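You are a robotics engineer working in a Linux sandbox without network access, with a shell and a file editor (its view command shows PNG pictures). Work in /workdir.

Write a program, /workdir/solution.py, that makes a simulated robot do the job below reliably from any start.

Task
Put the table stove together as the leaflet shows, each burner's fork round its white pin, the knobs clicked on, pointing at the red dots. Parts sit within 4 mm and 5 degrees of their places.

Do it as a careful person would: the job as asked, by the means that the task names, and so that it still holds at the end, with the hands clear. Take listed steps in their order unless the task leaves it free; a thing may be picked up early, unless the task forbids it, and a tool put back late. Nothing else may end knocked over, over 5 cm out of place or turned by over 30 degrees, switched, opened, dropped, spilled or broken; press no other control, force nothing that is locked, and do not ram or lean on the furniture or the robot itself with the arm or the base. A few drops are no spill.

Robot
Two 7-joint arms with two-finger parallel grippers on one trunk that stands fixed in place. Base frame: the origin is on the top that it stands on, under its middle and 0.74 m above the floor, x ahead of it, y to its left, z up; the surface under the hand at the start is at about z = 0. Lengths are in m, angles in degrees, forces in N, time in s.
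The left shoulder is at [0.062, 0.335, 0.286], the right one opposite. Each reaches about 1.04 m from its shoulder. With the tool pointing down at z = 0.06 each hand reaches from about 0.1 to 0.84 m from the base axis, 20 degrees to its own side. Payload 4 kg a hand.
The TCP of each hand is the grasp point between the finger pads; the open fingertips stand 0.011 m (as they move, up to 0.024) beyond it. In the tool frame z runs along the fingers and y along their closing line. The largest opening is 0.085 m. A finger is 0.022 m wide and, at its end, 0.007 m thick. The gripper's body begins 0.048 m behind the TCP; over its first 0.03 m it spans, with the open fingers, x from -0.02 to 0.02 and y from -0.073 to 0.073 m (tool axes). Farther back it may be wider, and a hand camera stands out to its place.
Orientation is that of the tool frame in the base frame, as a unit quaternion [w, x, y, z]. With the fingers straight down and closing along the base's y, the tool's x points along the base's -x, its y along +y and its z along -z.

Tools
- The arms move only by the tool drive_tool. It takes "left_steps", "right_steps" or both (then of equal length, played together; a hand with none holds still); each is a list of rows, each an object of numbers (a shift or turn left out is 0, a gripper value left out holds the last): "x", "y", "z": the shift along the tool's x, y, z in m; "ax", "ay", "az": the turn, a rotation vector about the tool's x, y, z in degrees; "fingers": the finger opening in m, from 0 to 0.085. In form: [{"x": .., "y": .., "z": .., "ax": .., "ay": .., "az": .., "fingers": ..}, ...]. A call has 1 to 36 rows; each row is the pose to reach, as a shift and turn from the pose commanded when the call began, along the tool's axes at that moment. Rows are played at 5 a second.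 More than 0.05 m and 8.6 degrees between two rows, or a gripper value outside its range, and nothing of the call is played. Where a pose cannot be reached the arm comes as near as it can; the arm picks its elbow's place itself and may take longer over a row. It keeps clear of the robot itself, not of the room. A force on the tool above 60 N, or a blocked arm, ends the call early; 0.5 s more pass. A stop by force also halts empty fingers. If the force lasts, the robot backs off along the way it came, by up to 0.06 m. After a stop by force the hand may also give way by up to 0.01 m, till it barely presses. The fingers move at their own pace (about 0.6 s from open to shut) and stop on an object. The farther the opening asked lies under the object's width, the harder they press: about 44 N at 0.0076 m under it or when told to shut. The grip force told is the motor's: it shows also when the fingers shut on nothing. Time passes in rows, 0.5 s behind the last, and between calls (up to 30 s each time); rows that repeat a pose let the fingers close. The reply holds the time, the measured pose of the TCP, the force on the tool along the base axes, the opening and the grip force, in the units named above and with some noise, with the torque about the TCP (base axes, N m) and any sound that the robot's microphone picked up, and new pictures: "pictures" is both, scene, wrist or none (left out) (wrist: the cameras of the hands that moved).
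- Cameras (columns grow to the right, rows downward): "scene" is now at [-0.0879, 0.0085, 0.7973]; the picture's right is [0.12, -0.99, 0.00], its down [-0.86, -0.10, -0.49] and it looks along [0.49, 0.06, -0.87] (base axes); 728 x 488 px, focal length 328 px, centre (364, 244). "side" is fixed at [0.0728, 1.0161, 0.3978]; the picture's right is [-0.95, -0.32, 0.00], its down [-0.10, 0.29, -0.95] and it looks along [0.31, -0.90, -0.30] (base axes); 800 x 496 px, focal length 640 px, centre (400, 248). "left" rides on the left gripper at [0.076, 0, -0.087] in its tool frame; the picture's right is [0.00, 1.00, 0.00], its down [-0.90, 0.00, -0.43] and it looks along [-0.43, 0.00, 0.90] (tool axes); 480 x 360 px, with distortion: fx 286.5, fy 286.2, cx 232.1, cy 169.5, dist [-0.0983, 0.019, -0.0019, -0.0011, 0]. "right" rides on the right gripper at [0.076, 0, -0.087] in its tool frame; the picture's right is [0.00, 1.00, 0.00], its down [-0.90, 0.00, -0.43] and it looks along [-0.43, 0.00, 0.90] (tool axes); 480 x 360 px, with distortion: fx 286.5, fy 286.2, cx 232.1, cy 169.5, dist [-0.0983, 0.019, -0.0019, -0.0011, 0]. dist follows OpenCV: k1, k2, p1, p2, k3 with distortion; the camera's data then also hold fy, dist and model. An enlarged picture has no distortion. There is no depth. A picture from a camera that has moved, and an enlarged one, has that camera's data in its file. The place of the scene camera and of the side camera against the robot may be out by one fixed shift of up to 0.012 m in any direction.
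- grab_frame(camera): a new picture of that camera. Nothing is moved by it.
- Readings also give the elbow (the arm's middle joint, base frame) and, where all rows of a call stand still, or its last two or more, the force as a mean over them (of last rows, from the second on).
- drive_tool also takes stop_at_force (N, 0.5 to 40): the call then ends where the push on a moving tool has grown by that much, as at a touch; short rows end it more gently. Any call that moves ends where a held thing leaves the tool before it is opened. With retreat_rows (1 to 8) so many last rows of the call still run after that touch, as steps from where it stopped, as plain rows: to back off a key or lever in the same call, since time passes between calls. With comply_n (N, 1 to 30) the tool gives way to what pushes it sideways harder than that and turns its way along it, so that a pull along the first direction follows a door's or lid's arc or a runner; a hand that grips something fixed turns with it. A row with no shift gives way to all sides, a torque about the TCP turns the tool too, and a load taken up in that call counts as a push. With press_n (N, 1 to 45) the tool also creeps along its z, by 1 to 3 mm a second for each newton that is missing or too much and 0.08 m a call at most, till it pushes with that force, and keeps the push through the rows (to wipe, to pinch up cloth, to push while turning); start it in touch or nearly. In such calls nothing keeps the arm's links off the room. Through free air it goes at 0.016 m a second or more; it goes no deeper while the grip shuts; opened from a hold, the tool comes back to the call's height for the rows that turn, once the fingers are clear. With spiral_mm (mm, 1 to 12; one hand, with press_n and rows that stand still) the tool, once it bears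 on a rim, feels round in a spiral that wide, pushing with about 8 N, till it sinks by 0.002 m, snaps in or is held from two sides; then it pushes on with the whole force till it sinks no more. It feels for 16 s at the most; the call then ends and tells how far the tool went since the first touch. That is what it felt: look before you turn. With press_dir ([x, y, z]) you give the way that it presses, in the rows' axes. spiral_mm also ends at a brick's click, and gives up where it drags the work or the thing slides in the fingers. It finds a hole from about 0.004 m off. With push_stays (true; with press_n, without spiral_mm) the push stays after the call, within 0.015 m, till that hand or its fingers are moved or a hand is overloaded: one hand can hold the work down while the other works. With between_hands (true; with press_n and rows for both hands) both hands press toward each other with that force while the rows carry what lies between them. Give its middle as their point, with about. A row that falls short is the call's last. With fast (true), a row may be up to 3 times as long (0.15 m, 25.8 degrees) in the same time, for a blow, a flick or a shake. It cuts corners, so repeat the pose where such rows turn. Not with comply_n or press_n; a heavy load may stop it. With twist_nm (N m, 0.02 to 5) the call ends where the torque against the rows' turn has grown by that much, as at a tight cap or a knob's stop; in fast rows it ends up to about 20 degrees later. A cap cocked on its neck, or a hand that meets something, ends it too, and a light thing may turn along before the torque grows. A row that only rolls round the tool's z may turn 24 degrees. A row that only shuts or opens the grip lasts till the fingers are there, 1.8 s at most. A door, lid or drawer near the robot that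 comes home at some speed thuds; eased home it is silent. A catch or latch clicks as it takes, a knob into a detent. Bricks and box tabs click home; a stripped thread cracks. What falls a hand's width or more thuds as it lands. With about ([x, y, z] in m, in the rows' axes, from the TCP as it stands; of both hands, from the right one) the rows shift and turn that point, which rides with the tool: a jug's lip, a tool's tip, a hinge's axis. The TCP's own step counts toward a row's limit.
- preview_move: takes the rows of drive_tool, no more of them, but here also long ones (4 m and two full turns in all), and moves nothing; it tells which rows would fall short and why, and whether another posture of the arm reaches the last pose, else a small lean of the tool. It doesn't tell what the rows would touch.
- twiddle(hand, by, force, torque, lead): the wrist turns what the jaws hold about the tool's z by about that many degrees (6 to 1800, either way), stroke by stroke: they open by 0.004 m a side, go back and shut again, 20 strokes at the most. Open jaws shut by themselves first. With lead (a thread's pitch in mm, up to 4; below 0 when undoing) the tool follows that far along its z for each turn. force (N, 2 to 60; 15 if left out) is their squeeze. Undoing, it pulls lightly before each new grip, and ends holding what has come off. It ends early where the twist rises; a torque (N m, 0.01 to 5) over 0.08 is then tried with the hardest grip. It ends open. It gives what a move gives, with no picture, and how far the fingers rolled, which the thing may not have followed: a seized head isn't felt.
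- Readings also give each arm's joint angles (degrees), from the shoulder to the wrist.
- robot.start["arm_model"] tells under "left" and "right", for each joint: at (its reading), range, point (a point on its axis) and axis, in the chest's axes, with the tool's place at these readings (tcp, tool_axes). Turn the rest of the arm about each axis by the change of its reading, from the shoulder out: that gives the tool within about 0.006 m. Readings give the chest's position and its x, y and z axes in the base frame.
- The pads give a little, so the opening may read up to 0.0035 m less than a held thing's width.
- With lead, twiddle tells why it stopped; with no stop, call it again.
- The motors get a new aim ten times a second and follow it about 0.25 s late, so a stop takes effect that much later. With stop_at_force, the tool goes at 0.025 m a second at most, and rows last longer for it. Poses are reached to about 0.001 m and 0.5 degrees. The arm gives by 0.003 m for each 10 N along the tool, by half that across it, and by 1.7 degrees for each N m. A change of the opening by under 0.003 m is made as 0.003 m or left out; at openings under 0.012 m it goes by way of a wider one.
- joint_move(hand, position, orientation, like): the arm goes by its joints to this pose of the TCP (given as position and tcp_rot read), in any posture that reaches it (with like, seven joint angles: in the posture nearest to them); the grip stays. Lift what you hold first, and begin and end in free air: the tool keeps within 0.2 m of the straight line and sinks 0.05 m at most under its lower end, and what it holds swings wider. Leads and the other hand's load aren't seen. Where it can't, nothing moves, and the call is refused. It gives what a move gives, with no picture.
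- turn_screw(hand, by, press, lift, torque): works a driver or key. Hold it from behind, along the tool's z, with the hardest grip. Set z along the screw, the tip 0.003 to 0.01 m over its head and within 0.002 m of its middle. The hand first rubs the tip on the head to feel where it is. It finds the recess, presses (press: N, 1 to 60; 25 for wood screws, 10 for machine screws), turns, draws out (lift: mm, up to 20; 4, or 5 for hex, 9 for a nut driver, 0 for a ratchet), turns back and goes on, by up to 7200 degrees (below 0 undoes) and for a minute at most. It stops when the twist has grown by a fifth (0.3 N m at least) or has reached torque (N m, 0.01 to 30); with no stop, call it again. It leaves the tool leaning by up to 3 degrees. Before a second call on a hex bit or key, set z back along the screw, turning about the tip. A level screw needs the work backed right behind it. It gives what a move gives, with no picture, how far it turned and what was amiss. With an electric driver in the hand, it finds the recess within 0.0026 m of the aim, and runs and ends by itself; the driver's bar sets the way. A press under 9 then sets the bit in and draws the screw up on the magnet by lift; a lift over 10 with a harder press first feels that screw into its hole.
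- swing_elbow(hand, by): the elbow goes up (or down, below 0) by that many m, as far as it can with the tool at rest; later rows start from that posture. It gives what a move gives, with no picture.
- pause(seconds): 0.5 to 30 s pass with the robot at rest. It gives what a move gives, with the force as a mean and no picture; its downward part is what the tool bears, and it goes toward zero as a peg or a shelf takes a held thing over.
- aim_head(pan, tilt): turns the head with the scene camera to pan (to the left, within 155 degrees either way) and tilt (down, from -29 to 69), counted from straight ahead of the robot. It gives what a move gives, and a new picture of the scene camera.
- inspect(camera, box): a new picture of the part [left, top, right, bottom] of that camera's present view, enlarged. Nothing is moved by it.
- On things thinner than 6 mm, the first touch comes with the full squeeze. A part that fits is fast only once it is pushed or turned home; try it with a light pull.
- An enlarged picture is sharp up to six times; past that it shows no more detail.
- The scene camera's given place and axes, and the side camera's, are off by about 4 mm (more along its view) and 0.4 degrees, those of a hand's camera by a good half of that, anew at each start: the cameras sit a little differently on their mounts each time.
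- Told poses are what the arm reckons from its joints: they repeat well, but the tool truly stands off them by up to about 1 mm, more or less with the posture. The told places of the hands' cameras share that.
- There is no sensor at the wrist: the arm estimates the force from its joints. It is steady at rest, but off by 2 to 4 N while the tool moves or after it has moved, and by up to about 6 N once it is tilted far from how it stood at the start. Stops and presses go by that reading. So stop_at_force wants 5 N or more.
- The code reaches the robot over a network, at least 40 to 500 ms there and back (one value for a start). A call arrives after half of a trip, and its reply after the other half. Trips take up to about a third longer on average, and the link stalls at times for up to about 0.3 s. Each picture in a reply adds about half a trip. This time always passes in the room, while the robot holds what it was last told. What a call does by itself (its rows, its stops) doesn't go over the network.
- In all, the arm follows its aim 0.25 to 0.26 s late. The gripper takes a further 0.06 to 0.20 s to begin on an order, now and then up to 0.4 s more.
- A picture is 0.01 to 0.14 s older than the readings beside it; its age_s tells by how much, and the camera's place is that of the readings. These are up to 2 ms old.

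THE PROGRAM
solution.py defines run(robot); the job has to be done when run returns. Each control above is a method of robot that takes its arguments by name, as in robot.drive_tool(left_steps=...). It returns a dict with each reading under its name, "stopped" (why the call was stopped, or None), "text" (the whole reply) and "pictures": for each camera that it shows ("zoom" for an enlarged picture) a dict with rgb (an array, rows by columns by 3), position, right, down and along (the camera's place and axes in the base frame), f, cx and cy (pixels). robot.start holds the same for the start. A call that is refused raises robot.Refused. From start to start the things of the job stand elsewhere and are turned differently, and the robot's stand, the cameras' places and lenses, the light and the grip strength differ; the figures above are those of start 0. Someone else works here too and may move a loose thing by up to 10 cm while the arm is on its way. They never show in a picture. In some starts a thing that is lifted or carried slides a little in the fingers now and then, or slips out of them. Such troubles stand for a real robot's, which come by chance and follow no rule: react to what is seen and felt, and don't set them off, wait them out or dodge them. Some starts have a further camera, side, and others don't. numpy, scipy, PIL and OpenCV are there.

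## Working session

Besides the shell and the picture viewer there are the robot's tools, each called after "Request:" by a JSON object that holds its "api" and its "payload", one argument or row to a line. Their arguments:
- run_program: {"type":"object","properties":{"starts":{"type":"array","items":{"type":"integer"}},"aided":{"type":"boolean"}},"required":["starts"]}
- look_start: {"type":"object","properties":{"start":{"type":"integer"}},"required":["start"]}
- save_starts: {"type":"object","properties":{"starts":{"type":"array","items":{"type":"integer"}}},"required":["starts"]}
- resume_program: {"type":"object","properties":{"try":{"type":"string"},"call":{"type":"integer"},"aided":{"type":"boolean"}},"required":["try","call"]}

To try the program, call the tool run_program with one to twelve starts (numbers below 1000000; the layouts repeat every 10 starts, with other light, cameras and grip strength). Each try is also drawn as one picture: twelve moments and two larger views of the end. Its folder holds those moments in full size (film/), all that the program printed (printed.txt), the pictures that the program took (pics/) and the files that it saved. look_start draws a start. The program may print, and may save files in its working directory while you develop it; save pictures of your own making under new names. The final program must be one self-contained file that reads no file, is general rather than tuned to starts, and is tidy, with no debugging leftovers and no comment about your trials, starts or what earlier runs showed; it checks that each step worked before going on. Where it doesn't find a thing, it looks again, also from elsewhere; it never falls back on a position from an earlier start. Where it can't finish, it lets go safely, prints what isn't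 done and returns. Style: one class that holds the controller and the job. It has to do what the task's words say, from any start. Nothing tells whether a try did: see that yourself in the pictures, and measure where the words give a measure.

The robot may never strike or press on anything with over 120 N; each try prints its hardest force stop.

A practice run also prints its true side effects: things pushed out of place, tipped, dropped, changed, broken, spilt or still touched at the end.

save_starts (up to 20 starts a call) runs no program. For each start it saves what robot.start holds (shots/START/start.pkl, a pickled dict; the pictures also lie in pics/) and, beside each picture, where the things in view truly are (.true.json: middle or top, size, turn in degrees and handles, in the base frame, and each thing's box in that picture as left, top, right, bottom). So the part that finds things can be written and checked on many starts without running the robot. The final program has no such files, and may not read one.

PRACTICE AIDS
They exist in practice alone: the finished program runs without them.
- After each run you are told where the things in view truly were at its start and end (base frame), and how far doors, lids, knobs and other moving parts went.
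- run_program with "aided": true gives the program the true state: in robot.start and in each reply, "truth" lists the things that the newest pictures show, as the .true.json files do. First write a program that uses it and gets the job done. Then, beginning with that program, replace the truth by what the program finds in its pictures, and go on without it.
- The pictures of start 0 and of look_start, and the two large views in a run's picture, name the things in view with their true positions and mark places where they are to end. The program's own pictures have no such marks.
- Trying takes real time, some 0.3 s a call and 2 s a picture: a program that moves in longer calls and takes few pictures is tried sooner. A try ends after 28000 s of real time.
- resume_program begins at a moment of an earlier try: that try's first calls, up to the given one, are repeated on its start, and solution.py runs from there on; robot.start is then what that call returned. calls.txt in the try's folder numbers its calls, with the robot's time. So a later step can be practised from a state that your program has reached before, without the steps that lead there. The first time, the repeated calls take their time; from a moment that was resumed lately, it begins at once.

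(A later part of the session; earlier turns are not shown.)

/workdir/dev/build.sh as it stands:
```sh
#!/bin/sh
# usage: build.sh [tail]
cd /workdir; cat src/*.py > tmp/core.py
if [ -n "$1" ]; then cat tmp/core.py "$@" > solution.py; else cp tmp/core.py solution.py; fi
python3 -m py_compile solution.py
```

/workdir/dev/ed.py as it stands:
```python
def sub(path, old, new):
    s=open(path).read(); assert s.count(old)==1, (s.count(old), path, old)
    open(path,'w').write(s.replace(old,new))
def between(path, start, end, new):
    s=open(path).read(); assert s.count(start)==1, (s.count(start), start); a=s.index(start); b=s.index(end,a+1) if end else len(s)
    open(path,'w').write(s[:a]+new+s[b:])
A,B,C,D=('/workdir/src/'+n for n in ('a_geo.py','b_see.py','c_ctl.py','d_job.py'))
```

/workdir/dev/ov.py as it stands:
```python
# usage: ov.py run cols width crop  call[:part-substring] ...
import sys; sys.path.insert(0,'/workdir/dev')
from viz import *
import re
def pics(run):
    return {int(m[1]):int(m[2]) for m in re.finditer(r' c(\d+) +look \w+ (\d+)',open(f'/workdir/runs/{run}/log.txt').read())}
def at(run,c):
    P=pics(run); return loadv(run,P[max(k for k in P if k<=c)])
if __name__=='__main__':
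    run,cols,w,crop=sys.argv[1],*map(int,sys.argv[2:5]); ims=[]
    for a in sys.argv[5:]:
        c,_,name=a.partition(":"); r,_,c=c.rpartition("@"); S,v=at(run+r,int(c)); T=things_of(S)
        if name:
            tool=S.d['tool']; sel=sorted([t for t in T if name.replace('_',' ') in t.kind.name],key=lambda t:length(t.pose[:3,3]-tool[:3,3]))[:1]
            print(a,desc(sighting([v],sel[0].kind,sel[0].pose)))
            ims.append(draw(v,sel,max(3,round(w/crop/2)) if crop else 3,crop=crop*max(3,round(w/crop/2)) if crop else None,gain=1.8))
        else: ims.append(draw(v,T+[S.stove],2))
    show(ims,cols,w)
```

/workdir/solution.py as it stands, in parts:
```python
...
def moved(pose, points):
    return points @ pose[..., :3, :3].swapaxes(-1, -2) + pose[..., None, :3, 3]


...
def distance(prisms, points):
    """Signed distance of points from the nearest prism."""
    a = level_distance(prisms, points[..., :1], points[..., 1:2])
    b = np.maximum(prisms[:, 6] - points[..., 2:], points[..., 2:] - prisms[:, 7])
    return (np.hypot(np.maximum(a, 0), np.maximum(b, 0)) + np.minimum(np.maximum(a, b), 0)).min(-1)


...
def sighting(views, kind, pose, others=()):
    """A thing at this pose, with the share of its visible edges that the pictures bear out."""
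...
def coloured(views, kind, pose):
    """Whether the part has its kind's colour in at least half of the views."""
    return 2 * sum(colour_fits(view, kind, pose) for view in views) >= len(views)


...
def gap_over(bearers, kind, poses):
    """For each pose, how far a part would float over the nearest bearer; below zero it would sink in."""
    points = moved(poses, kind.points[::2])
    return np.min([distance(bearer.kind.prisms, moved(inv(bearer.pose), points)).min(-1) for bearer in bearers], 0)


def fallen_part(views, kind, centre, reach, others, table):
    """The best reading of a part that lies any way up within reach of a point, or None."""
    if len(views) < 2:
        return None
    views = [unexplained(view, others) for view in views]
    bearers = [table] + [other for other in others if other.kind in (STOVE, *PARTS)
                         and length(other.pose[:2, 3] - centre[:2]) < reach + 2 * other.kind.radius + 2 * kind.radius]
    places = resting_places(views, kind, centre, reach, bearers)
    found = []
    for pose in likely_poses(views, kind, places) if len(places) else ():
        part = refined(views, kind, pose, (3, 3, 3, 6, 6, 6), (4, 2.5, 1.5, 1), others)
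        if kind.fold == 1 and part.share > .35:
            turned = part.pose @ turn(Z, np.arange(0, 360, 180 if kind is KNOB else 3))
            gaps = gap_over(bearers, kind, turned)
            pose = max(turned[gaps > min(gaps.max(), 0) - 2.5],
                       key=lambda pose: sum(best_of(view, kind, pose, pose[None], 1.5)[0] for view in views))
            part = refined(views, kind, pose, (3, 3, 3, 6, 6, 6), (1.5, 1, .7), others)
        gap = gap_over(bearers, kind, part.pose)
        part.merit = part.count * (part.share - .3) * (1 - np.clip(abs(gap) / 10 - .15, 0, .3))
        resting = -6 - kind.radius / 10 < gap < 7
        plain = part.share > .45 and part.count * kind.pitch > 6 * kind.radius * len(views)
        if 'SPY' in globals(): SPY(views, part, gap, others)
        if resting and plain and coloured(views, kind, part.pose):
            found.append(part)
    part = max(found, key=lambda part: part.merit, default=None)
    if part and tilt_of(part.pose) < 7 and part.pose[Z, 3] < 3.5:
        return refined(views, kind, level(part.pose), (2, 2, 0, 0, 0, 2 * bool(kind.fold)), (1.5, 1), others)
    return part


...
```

```bash
cd /workdir; cat src/c_ctl.py
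```

```text
class StoveAssembly:
    """Drives the two arms and does the job."""

    def __init__(self, robot):
        self.robot = robot
        self.state = dict(robot.start)
        self.aim = {hand: self.tool(hand) for hand in HANDS}
        self.mount = {hand: np.eye(4) for hand in HANDS}
        self.stove = None
        self.parts = []
        self.held = None
        self.table = None
        self.lens = {}
        self.failed = []
        self.heard = ''
        self.room = [thing(shape('headroom', [block(700, 0, 550, 1500, 0, 265)], 999.), np.eye(4))]

    # ------------------------------------------------------------ readings

    def call(self, control, **arguments):
        reply = getattr(self.robot, control)(**arguments)
        self.state.update(reply)
        self.heard += ' '.join(line for line in reply['text'].splitlines() if line.startswith('heard'))
        return reply

    def tool(self, hand):
        w, x, y, z = self.state[hand + '_tcp_rot']
        pose = shift(*np.multiply(self.state[hand + '_position'], 1000))
        pose[:3, :3] = Rotation.from_quat([x, y, z, w]).as_matrix()
        return pose

    def joints(self, hand):
        return JOINT_SIGNS[hand] * self.state[hand + '_joint angles']

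    def opening(self, hand):
        return float(np.clip(1000 * self.state[hand + '_grip_width'], 0, WIDE_OPEN))

    def obstacles(self, hand, without=None):
        """All that this hand has to keep clear of. The other arm counts as parked once the stove is known."""
        other = HANDS[hand == 'left']
        arm = links(other, self.joints(other) if self.stove is None else PARKED[other])
        fixed = [thing(TRUNK, np.eye(4))] + [thing(COLUMN, shift(*SHOULDER[side][:2, 3])) for side in HANDS]
        parts = [part for part in self.parts if part is not without and not (self.held and part is self.held.part)]
        return self.room + [self.stove] * bool(self.stove) + fixed + parts + list(map(thing, LINKS, arm))

    # ------------------------------------------------------------ moving

    def route(self, hand, start, goal):
        """Postures to pass, such that moving the joints evenly from one to the next touches nothing; or none."""
        balls, obstacles = hand_balls(self.opening(hand)), self.obstacles(hand)
        if self.held and self.held.hand == hand:
            points = moved(self.held.pose, self.held.part.kind.points[::4])
            balls = np.vstack([balls, np.c_[points, 2 + abs(points[:, X]) / 4]])  # it may pivot in the fingers
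        ends = np.array([start, goal])
        end_points, end_gaps = links(hand, ends)[2][:, :3, 3], clearance(hand, ends, balls, obstacles)

        @functools.cache
        def margin(a, b):
            """The least gap on a leg. What is close by at the route's ends may be so near them, too."""
            postures = np.linspace(a, b, int(way_length(a, b) / 8) + 3)
            away = length(links(hand, postures)[2][:, None, :3, 3] - end_points)
            excused = (np.minimum(end_gaps, .6 * end_gaps) - 2 + .15 * np.maximum(away - 60, 0)[..., None]).min(1)
            gaps = clearance(hand, postures, balls, obstacles)
            return gaps[gaps < excused].min(initial=np.inf)

        ups, downs = ([()] + [(tuple(joints),) for joints in raised(hand, end)] for end in ends)
        ways = [(tuple(start), *up, *down, tuple(goal)) for up in ups for down in downs]
        ways.sort(key=lambda way: sum(way_length(a, b) + 30 for a, b in zip(way, way[1:])))
        for needed, way in itertools.product((18, 8), ways):
            legs = list(zip(way, way[1:]))
            if all(margin(*leg) > needed for leg in legs):
                return [joints for leg in legs for joints in even_steps(hand, *leg)]
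        return []

    def travel(self, hand, goal):
        """Takes the tool to a pose through free air. Tells whether it got there."""
        other, goal = HANDS[hand == 'left'], joints_for(hand, goal)
        if self.stove is not None and not self.park(other):
            return False
        way = self.route(hand, self.joints(hand), goal)
        if not way and abs(self.joints(hand)[2]) > 15:
            self.call('swing_elbow', hand=hand, by=.3)
            way = self.route(hand, self.joints(hand), goal)
        if not way and not self.parked(hand):
            back, on = self.route(hand, self.joints(hand), PARKED[hand]), self.route(hand, PARKED[hand], goal)
            way = back and on and back + on
        for joints in way:
            pose = links(hand, joints)[2]
            x, y, z, w = Rotation.from_matrix(pose[:3, :3]).as_quat().tolist()
            try:
                reply = self.call('joint_move', hand=hand, position=(pose[:3, 3] / 1000).tolist(),
                                  orientation=[w, x, y, z], like=(JOINT_SIGNS[hand] * joints).tolist())
            except self.robot.Refused:
                return False
            if not self.arrived(hand, pose, reply):
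                return False
        return bool(way)

    def arrived(self, hand, goal, reply):
        """Takes note of how a move ended. A part that slips out interrupts whatever is being done."""
        self.aim[hand] = self.tool(hand) if reply['stopped'] else goal
        empty = self.opening(hand) < 1.5 or 'left the tool' in str(reply['stopped'])
        if empty and self.held and self.held.hand == hand:
            raise InterruptedError('the part has left the fingers')
        return not reply['stopped'] and alike(goal, self.tool(hand), 4, 2)

    def parked(self, hand):
        return length((self.tool(hand) - links(hand, PARKED[hand])[2])[:3, 3]) < 20

    def park(self, hand):
        return self.parked(hand) or self.travel(hand, links(hand, PARKED[hand])[2])

    def slide(self, hand, goal, **options):
        """Moves the tool along a straight line. Tells whether it got there."""
        twist = twist_of(inv(self.aim[hand]) @ goal)
        count = int(max(length(twist[:3]) / 25, length(twist[3:]) / 6)) + 1
        values = np.linspace(0, np.r_[twist[:3] / 1000, twist[3:]], count + 1)[1:].tolist()
        rows = [dict(zip(('x', 'y', 'z', 'ax', 'ay', 'az'), row)) for row in values]
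        return self.arrived(hand, goal, self.call('drive_tool', **{hand + '_steps': rows}, **options))

    def feel(self, hand, goal, slack):
        """Slides toward a pose until the tool meets something. Tells whether it came within `slack` of it."""
        cramped = joints_for(hand, goal)[3] > 135  # the force reading wavers when the arm is folded up
        unhindered = self.slide(hand, goal, stop_at_force=17 if cramped else 8)
        return unhindered or length((goal - self.tool(hand))[:3, 3]) < slack

    def fingers(self, hand, opening):
        self.call('drive_tool', **{hand + '_steps': [{'fingers': opening / 1000}]})

    # ------------------------------------------------------------ looking

    def picture(self, hand, tiles):
        """The hand camera's whole view without distortion, pieced together from enlarged tiles."""
        whole = self.robot.start['pictures'][hand]
        size = np.array(whole['rgb'].shape[1::-1])
        pieces = []
        for corner in itertools.product(range(tiles), repeat=2):
            box = np.clip([size * corner // tiles - 12, size * np.add(corner, 1) // tiles + 12], 0, size)
            pieces.append(self.robot.inspect(camera=hand, box=box.ravel().tolist())['pictures']['zoom'])
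        if tiles == 1:
            return pieces[0]
        joined = dict(pieces[0], **{key: whole[key] * tiles for key in ('f', 'cx', 'cy')})
        total, weight = 0, 1e-6
        for piece in pieces:
            scale = joined['f'] / piece['f']
            place = np.c_[scale * np.eye(2), [joined[key] - .5 - scale * (piece[key] - .5) for key in ('cx', 'cy')]]
            inside = np.pad(np.ones(np.subtract(piece['rgb'].shape[:2], 2), np.uint8), 1)
            fade = cv2.warpAffine(cv2.distanceTransform(inside, cv2.DIST_C, 3), place, size * tiles)[..., None]
            total, weight = total + fade * cv2.warpAffine(piece['rgb'], place, size * tiles), weight + fade
        joined['rgb'] = (total / weight).round().astype(np.uint8)
        return joined

    def look(self, hand, tiles=1):
        """A view of the hand's camera, with the hand itself blanked out."""
        view, tool = view_of(self.picture(hand, tiles), self.mount[hand]), self.tool(hand)
        for side in (1, -1):
            *rows, knuckle = finger_sections(self.opening(hand), side)
            rows.append(np.vstack([knuckle + (3, 0, 3, 2), (0, 0, -72, 27)]))
            for pair in zip(rows, rows[1:]):
                balls = np.vstack(pair)
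                blank_out(view, np.c_[moved(tool, balls[:, :3]), balls[:, 3]])
        return view

    def screens(self, without=None):
        """The things that may hide a part from the hands' cameras."""
        things = [other for other in self.obstacles('left', without)
                  if other.kind not in LINKS and other.kind.name not in ('headroom', 'walls', 'table')]
        return things + ([thing(self.held.part.kind, self.tool(self.held.hand) @ self.held.pose)] if self.held else [])

    def survey(self):
        """Finds table, stove and leaflet with the head's camera."""
        if not all([self.park(hand) for hand in HANDS]) and not all(self.park(hand) for hand in HANDS):
            raise RuntimeError('the arms cannot be moved out of the view')
        views = []
        for pans in ((20, -20), (0,), (45, -45)):
            views += [view_of(self.call('aim_head', pan=pan, tilt=60)['pictures']['scene'], np.eye(4)) for pan in pans]
            self.table = find_table(views)
            if self.table is None:
                continue
            stove = strongest(found for view in views for found in find_stoves(view, self.table))
            if stove is None or stove.share < .55:
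                continue
            leaflet = strongest(find_leaflet(view, self.table, [stove]) for view in views)
            if leaflet.share > .6:
                break
        else:
            raise RuntimeError('the table with stove and leaflet is not in sight')
        deep, wide = self.table.kind.half
        far_sides = [side for side in (1, -1) if side * self.table.pose[Y, 3] + wide > 620]
        walls = [block(deep + 490, 0, 500, 2000, 0, 2000)]
        walls += [block(0, side * (wide + 595), 2000, 500, 0, 2000) for side in far_sides]
        self.stove = stove
        self.room = [leaflet, self.table, thing(shape('walls', walls, 999.), self.table.pose),
                     thing(shape('headroom', [block(0, 0, deep, wide, 0, TABLE_LEAD)], 999.), self.table.pose)]

    def vantages(self, hand, targets, span):
        """Free tool poses from which the hand's camera looks at one of the targets, with postures and costs."""
        if hand not in self.lens:
            lens = self.lens[hand] = self.look(hand)
            lens.pose = inv(self.tool(hand)) @ lens.pose
        index, angle, lean = grid(np.arange(len(targets)), np.arange(0, 360, 30), (-10, 5, 20, 30))
        poses = turn(Z, angle) @ FINGERS_DOWN @ turn(Y, lean)
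        focus = (self.lens[hand].pose @ shift(y=-.06 * span, z=span))[:3, 3]
        poses[:, :3, 3] = targets[index] - poses[:, :3, :3] @ focus
        joints = joints_for(hand, poses)
        cost = strain(joints)
        free = np.isfinite(cost)
        free[free] = clearance(hand, joints[free], hand_balls(WIDE_OPEN), self.obstacles(hand)).min(-1) > 25
        return poses[free], joints[free], cost[free]

    def look_from(self, options, tiles):
        """The view from the cheapest of these options (cost, hand, tool pose) that the arm gets to, or None."""
        for _, hand, tool in sorted(options, key=lambda option: option[0])[:5]:
            if self.travel(hand, tool):
                self.open_to(hand, WIDE_OPEN)
                return self.look(hand, tiles)
        return None

    def look_at(self, point, earlier, span=290):
        """A slanting view of a point from another side than the earlier ones, or None."""
        options = []
        for hand in HANDS:
            tools, joints, cost = self.vantages(hand, point + np.array([(0, 0, 0), (0, 0, 25)]), span)
            rays = unit((tools @ self.lens[hand].pose)[:, :3, 3] - point)
            cost += self.effort(hand, joints) + 2 * tools[:, Z, X] + self.parked(hand)
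            for view in earlier:
                cost += 6 * np.exp(6 * (rays @ unit(view.pose[:3, 3] - point) - 1))
            for other in self.screens():
                local = inv(other.pose)
                starts = moved(local, point + 40 * rays)
                cost += 4 * pierced(other.kind.prisms, starts, rays @ local[:3, :3].T, 0, span - 40)
            options += zip(cost, itertools.repeat(hand), tools)
        return self.look_from(options, 2)

    def look_round(self, point, earlier=()):
        """The earlier views and up to three more of a point."""
        views = list(earlier)
        for _ in range(3):
            views += filter(None, [self.look_at(point, views)])
        return views

    def calibrate(self, hand):
        """Finds how the hand's camera truly sits, and where the stove is, from views all round the stove."""
        views, poses = [], []
        for roll, span, aside in ((-115, 250, -70), (-40, 340, 30), (40, 230, -60), (115, 270, 70),
                                  (0, 300, 0), (-140, 330, 0), (140, 330, 0), (-80, 300, 0)):
            targets = moved(self.stove.pose, np.array([(aside - 30, -20, 70), (aside, 0, 70), (aside + 30, -20, 70)]))
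            tools, joints, cost = self.vantages(hand, targets, span)
            cost += abs(joints[:, 6] - roll) / 20 + 2 * tools[:, Z, X]
            view = self.look_from(zip(cost, itertools.repeat(hand), tools), 1)
            if view is not None:
                found = settle(view, STOVE, self.stove.pose, 20, steps(2, 1))
                found = refined([view], STOVE, found.pose, (4, 4, 4, .5, .5, 1), (4, 2, 1.2, 1))
                if found.share > .55:
                    views.append(view)
                    poses.append(found.pose)
            if len(views) < 4:
                continue
            start = level(poses[0] @ pose_of(np.mean([twist_of(inv(poses[0]) @ pose) for pose in poses], 0)))
            stove, mount, corrected = adjust(views, STOVE, lambda x: (start @ pose_of(x[:6]), pose_of(x[6:])),
                                             (4, 4, .3, 0, 0, 1, 3, 3, 4, .25, .25, .2), (6, 4, 2, 1.2, 1))
            if sighting(corrected, STOVE, stove).share > .55:
                self.stove.pose, self.mount[hand] = stove, self.mount[hand] @ mount
                return
        raise RuntimeError(f'the {hand} camera does not find the stove')

    def table_cells(self, pitch, margin, stove_too=False):
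        """Points of the table top, at least `margin` from its edge and from the fixed things on it."""
        x, y = grid(*[steps(half - margin - pitch / 2, pitch) for half in self.table.kind.half])
        cells = moved(self.table.pose, np.c_[x, y, 0 * x])
        for other in self.screens():
            if other.kind not in PARTS and not (stove_too and other is self.stove):
                cells = cells[distance(other.kind.prisms, moved(inv(other.pose), cells)) > margin]
        return cells

    def loose(self, kind=None):
        """The known parts, or those of one kind, that are neither fitted nor in a hand."""
        return [part for part in self.parts
                if part.station is None and kind in (None, part.kind) and not (self.held and part is self.held.part)]

    def missing(self):
        """The kinds of which fewer are known than the stove needs."""
        return [kind for kind in PARTS
                if sum(part.kind is kind for part in self.parts) < sum(needed is kind for needed, _ in LEAFLET_ORDER)]

    def take_stock(self, view):
        """Brings the list of the parts that stand on the table up to date with a view."""
        fixed = [other for other in self.screens() if other not in filter(standing, self.loose())]
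        doubted = []
        for part in filter(standing, self.loose()):
            points = moved(part.pose, part.kind.points[::5])
            if in_sight(view, points, self.screens(part)).mean() > .75 and pixel_size(view, points).max() < 1.3:
                found = recognise(view, part.kind, part.pose, 6, self.screens(part))
                if found is None:
                    doubted.append(part)
                elif found.pixel < 1.3 * part.pixel or apart(found.pose, part.pose) > 3:
                    vars(part).update(vars(found), serial=part.serial)
        cells = self.table_cells(20, 0)
        cells = cells[in_sight(view, cells, fixed) & (pixel_size(view, cells) < 1.3)]
        if not len(cells) or not (doubted or self.missing()):
            return
        area = (*cells[:, :2].min(0), *cells[:, :2].max(0))
        for found in parts_in(view, PARTS, area, fixed):
            if found.pixel > 1.3 or length(cells - found.pose[:3, 3]).min() > 40:
                continue
            rivals = [part for part in self.loose() if overlap(part, found)]
            if any(part not in doubted and (part in fixed or part.kind is found.kind or part.evidence > found.evidence)
                   for part in rivals):
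                continue
            self.parts = [part for part in self.parts if part not in rivals]
            if found.kind not in self.missing():
                old = min(filter(standing, self.loose(found.kind)), default=None,
                          key=lambda part: (part not in doubted, apart(part.pose, found.pose)))
                if old is None or (old not in doubted and found.share < min(old.share, .8)):
                    continue
                self.parts.remove(old)
            self.parts.append(found)

    def search(self, wanted, near=None, looks=12):
        """Looks the table over, where it has been seen least, until none of the wanted kinds is missing."""
        cells = self.table_cells(30, 10)
        unseen = np.ones(len(cells)) if near is None else .03 + np.exp(-(length(cells - near[:3, 3]) / 200) ** 2)
        lookouts = {}
        for hand in HANDS:
            tools, joints, cost = self.vantages(hand, self.table_cells(110, 0), 400)
            lens, points = self.lens[hand], moved(inv(tools), cells)
            covered = lookup(cv2.erode(lens.free, np.ones((25, 25))), pixels(lens, points)) > 0
            lookouts[hand] = tools, joints, covered & (pixel_size(lens, points) < 2), 1 / (4 + cost)
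        for _ in range(looks):
            if not any(kind in wanted for kind in self.missing()):
                return True
            gains = {hand: covered @ unseen * worth / (1 + self.effort(hand, joints))
                     for hand, (_, joints, covered, worth) in lookouts.items()}
            hand = max(HANDS, key=lambda hand: gains[hand].max(initial=0))
            (tools, joints, covered, worth), best = lookouts[hand], gains[hand].argmax()
            worth[way_length(joints, joints[best]) < 120] *= .2
            if self.travel(hand, tools[best]):
                self.open_to(hand, WIDE_OPEN)
                view = self.look(hand, 2)
                self.take_stock(view)
                unseen[covered[best]] *= np.where(in_sight(view, cells[covered[best]], self.screens()), .04, .6)
        return not any(kind in wanted for kind in self.missing())

    def open_to(self, hand, opening):
        if abs(self.opening(hand) - opening) > 3:
            self.fingers(hand, opening)

    # ------------------------------------------------------------ planning

    def effort(self, hand, joints):
        """What it costs to get this hand from where it is to the postures."""
        return way_length(joints, self.joints(hand)) / 1500 + .3 * (not self.parked(HANDS[hand == 'left']))

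    def rate(self, hand, part, tools, lead, opening, from_here=False):
        """What it costs to grip or release the part with the tool at these poses; infinite where it cannot be."""
        flat = tools.reshape(-1, 4, 4)
        joints = joints_for(hand, np.stack([flat, flat @ shift(z=-20), shift(z=lead + SPARE) @ flat, flat @ HOVER], 1))
        cost = strain(joints).max(1) + (self.effort(hand, joints[:, 3]) if from_here else 0)
        cost[np.ptp(joints[..., 4], axis=1) > 50] = np.inf
        for side, pose in self.failed:
            difference = length(((flat - pose) * (60, 60, 60, 1)).reshape(-1, 16))
            cost += 3 * (side == hand) * (difference < 55)
        able = np.isfinite(cost)
        obstacles = [other for other in self.obstacles(hand, part) if other.kind.name != 'headroom']
        margins = [.8 if other.kind in (*PARTS, STOVE, self.table.kind) else 8 for other in obstacles]
        gaps = clearance(hand, joints[able], hand_balls(opening), obstacles).min(1) - margins
        cost[able] += np.where(gaps < 0, np.inf, 2 * np.clip(1 - gaps / 10, 0, 1) ** 2).sum(1)
        return cost.reshape(tools.shape[:-2])

    def seat(self, kind, station):
        return self.stove.pose @ shift(STATIONS[station]) @ shift(*kind.seat)

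    def free_spots(self, part):
        """Poses on the table at which the part may be set down and is easily taken up again."""
        cells = self.table_cells(35, part.kind.radius + 25)
        away = np.minimum(*[length(cells[:, :2] - SHOULDER[hand][:2, 3]) for hand in HANDS])
        cells = cells[(cells[:, X] > 130) & (away > 210) & (away < 680)]
        room = np.full(len(cells), 60.)
        for other in self.loose():
            if other is not part:
                reach = length(other.kind.points[:, :2]).max() + length(part.kind.points[:, :2]).max()
                room = np.minimum(room, length(cells[:, :2] - other.pose[:2, 3]) - reach)
        return shift(*cells[room > 15].T)

    def relay_spots(self, part, seat):
        """Free poses on the table that are handy for both arms, on the part's way to its seat."""
        spots, fold = self.free_spots(part), part.kind.fold
        unhandy = np.maximum(*[abs(apart(spots, SHOULDER[hand]) - 470) for hand in HANDS])
        spots = spots[np.argsort(apart(spots, part.pose) + apart(spots, seat) + 2 * unhandy)[:40]]
        return (spots[:, None] @ turn(Z, np.arange(0, 360 / fold, 30) if fold else [0])).reshape(-1, 4, 4)

    def plan(self, part, station):
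        """The best way to grip the part: for its seat, for a spot where it can be gripped anew, or to put it aside."""
        kind, ways, plans = part.kind, same_ways(part.kind)[:, None], []
        grips, awkward = grips_for(kind)
        picks = {hand: self.rate(hand, part, part.pose @ ways @ grips, TABLE_LEAD, kind.opening, True) + awkward
                 for hand in HANDS}

        def offer(hand, grips, cost, width=kind.width, opening=kind.opening, station=None, spot=None):
            plans.append(SimpleNamespace(cost=cost.min(), hand=hand, grip=grips.reshape(-1, 4, 4)[cost.argmin()],
                                         width=width, opening=opening, station=station, spot=spot))

        def best():
            return min(plans, key=lambda plan: plan.cost)

        def at_spots(hand, spots, cost):
            few = np.argsort(cost)[:4]
            tools = spots[:, None, None] @ ways[::1 if kind.fold else 2] @ grips[few]
            return few, self.rate(hand, part, tools, TABLE_LEAD, kind.opening).min(1) + cost[few]

        if station is None:
            for hand in HANDS:
                offer(hand, ways @ grips, picks[hand])
            return best()
        seat = self.seat(kind, station)
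        puts = {hand: self.rate(hand, part, seat @ ways @ grips, kind.lead, kind.opening).min(0) for hand in HANDS}
        for hand in HANDS:
            offer(hand, ways @ grips, picks[hand] + puts[hand], station=station)
        if best().cost > RELAY_COST + 2.5 and len(spots := self.relay_spots(part, seat)):
            onward = np.min([at_spots(hand, spots, puts[hand] + awkward)[1].min(1) for hand in HANDS], 0)
            for hand in HANDS:
                few, cost = at_spots(hand, spots, picks[hand].min(0))
                cost += onward[:, None] + RELAY_COST
                spot, column = np.unravel_index(cost.argmin(), cost.shape)
                way = ways[picks[hand][:, few[column]].argmin()]
                offer(hand, way @ grips[few[column]], cost.min(), spot=spots[spot])
        if best().cost > (RIGHTING_COST if tilt_of(part.pose) > 10 else 12):
            grips, awkward = righting_grips(kind, part.pose)
            width, opening = kind.waist[3], kind.waist[3] + 14
            for hand in HANDS if len(grips) else ():
                cost = self.rate(hand, part, part.pose @ grips, TABLE_LEAD, opening, True)
                offer(hand, grips, cost + awkward + RIGHTING_COST, width, opening)
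        return best()
```

```bash
cd /workdir; python3 - <<'E'
import sys; sys.path.insert(0,'dev')
from ed import *
sub(B,"    points = moved(poses, kind.points[::2])\n    return np.min([distance(bearer","    points = moved(poses, kind.points)\n    return np.min([distance(bearer")
sub(B,"""        plain = part.share > .45 and part.count * kind.pitch > 6 * kind.radius * len(views)
        if 'SPY' in globals(): SPY(views, part, gap, others)
        if resting and plain and coloured(views, kind, part.pose):
""","""        plain = part.share > .45 and part.count * kind.pitch > 4 * kind.radius * len(views)
        if resting and plain and unanimous(views, part, others) and coloured(views, kind, part.pose):
""")
sub(B,"def fallen_part(views,",'''def unanimous(views, part, others):
    """Whether all views, or nearly all of many, bear the part out by themselves if they show it."""
    singly = [sighting([view], part.kind, part.pose, others) for view in views]
    return np.mean([found.share > .28 or not found.count for found in singly]) > .8


def fallen_part(views,''')
E
dev/build.sh dev/log.py; grep -c SPY solution.py; nproc; (timeout 560 python3 dev/rf.py 'knob|burner|support' 023_start122 > tmp/r1.txt 2>&1 &  timeout 560 python3 dev/rf.py 'knob|burner|support' 023_start125 020_start65 > tmp/r2.txt 2>&1; wait); cat tmp/r1.txt tmp/r2.txt
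```

```text
0
2
23_start122 490 gas knob true (163, 85) | now T163 s0.83 e2.1 | was None None 47s
23_start122 1572 gas knob true [] | now T110 s0.52 [] | was s0.55 T108  29s
020_start65 112 large burner true (48, 87) | now T48 s0.80 e0.5 | was s0.79 T48  90s
020_start65 465 pan support true (0, 37) | now T0 s0.95 e0.7 | was s0.45 T7  29s
020_start65 531 knob ring true [] | now T180 s0.78 [] | was s0.77 T180  24s
020_start65 597 knob ring true (180, 5) | now T180 s0.79 e1.2 | was s0.79 T180  30s
020_start65 651 knob ring true (0, 5) | now T0 s0.82 e1.5 | was s0.81 T0  32s
23_start125 147 small burner true (60, 15) | now T60 s0.59 e1.2 | was None None 49s
23_start125 241 small burner true (60, 15) | now T60 s0.76 e1.0 | was s0.76 T60  65s
23_start125 289 small burner true (60, 15) | now T59 s0.63 e1.0 | was s0.60 T60  46s
23_start125 337 small burner true (180, 16) | now T180 s0.73 e1.6 | was s0.73 T180  55s
23_start125 392 small burner true (60, 21) | now T60 s0.64 e0.9 | was None None 46s
23_start125 422 small burner true [] | now None None | was s0.54 T88  35s
```

```bash
cd /workdir; ls runs | tail -12; grep -n "fallen_part" runs/023_start122/log.txt | tail -8 | cut -c1-200; tail -5 runs/023_start122/log.txt | cut -c1-200
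```

```text
022_start116
022_start117
022_start118
022_start119
023_start120
023_start121
023_start122
023_start123
023_start124
023_start125
023_start127
023_start128
1401:5207 c1497     fallen_part 3 gas knob [444. 750.   0.] 115 -> None None
1411:5264 c1512     fallen_part 3 gas knob [ 19. 752.   0.] 115 -> None None
1421:5315 c1527     fallen_part 3 gas knob [119. 802.   0.] 115 -> None None
1431:5370 c1542     fallen_part 3 gas knob [569. 749.   0.] 115 -> None None
1441:5419 c1557     fallen_part 3 gas knob [319. 701.   0.] 115 -> None None
1451:5475 c1572     fallen_part 3 gas knob [794. 773.   0.] 115 -> gas knob<727.4 703.9 20.0 y-100.1 t72.3>s0.55n211 T108 E[308.3 677.8 -77.1]dy79 tt0/108 OFF
1461:5537 c1587     fallen_part 6 gas knob [727. 717.  16.] 15 -> None None
1471:5597 c1602     fallen_part 3 gas knob [669. 799.   0.] 115 -> None None
  File "solution.py", line 1646, in work_on
    raise RuntimeError(f'the {kind.name} is not to be found')
RuntimeError: the gas knob is not to be found

5778 c1704 travel left <189.8 574.1 368.0 y62.0 t0.0>  -> True err[-0.3  0.4 -0.2] 0.2 q[ 57  -5   5 100   0  85   0] F[-1.4, -0.9, -1.6] w85.0
```

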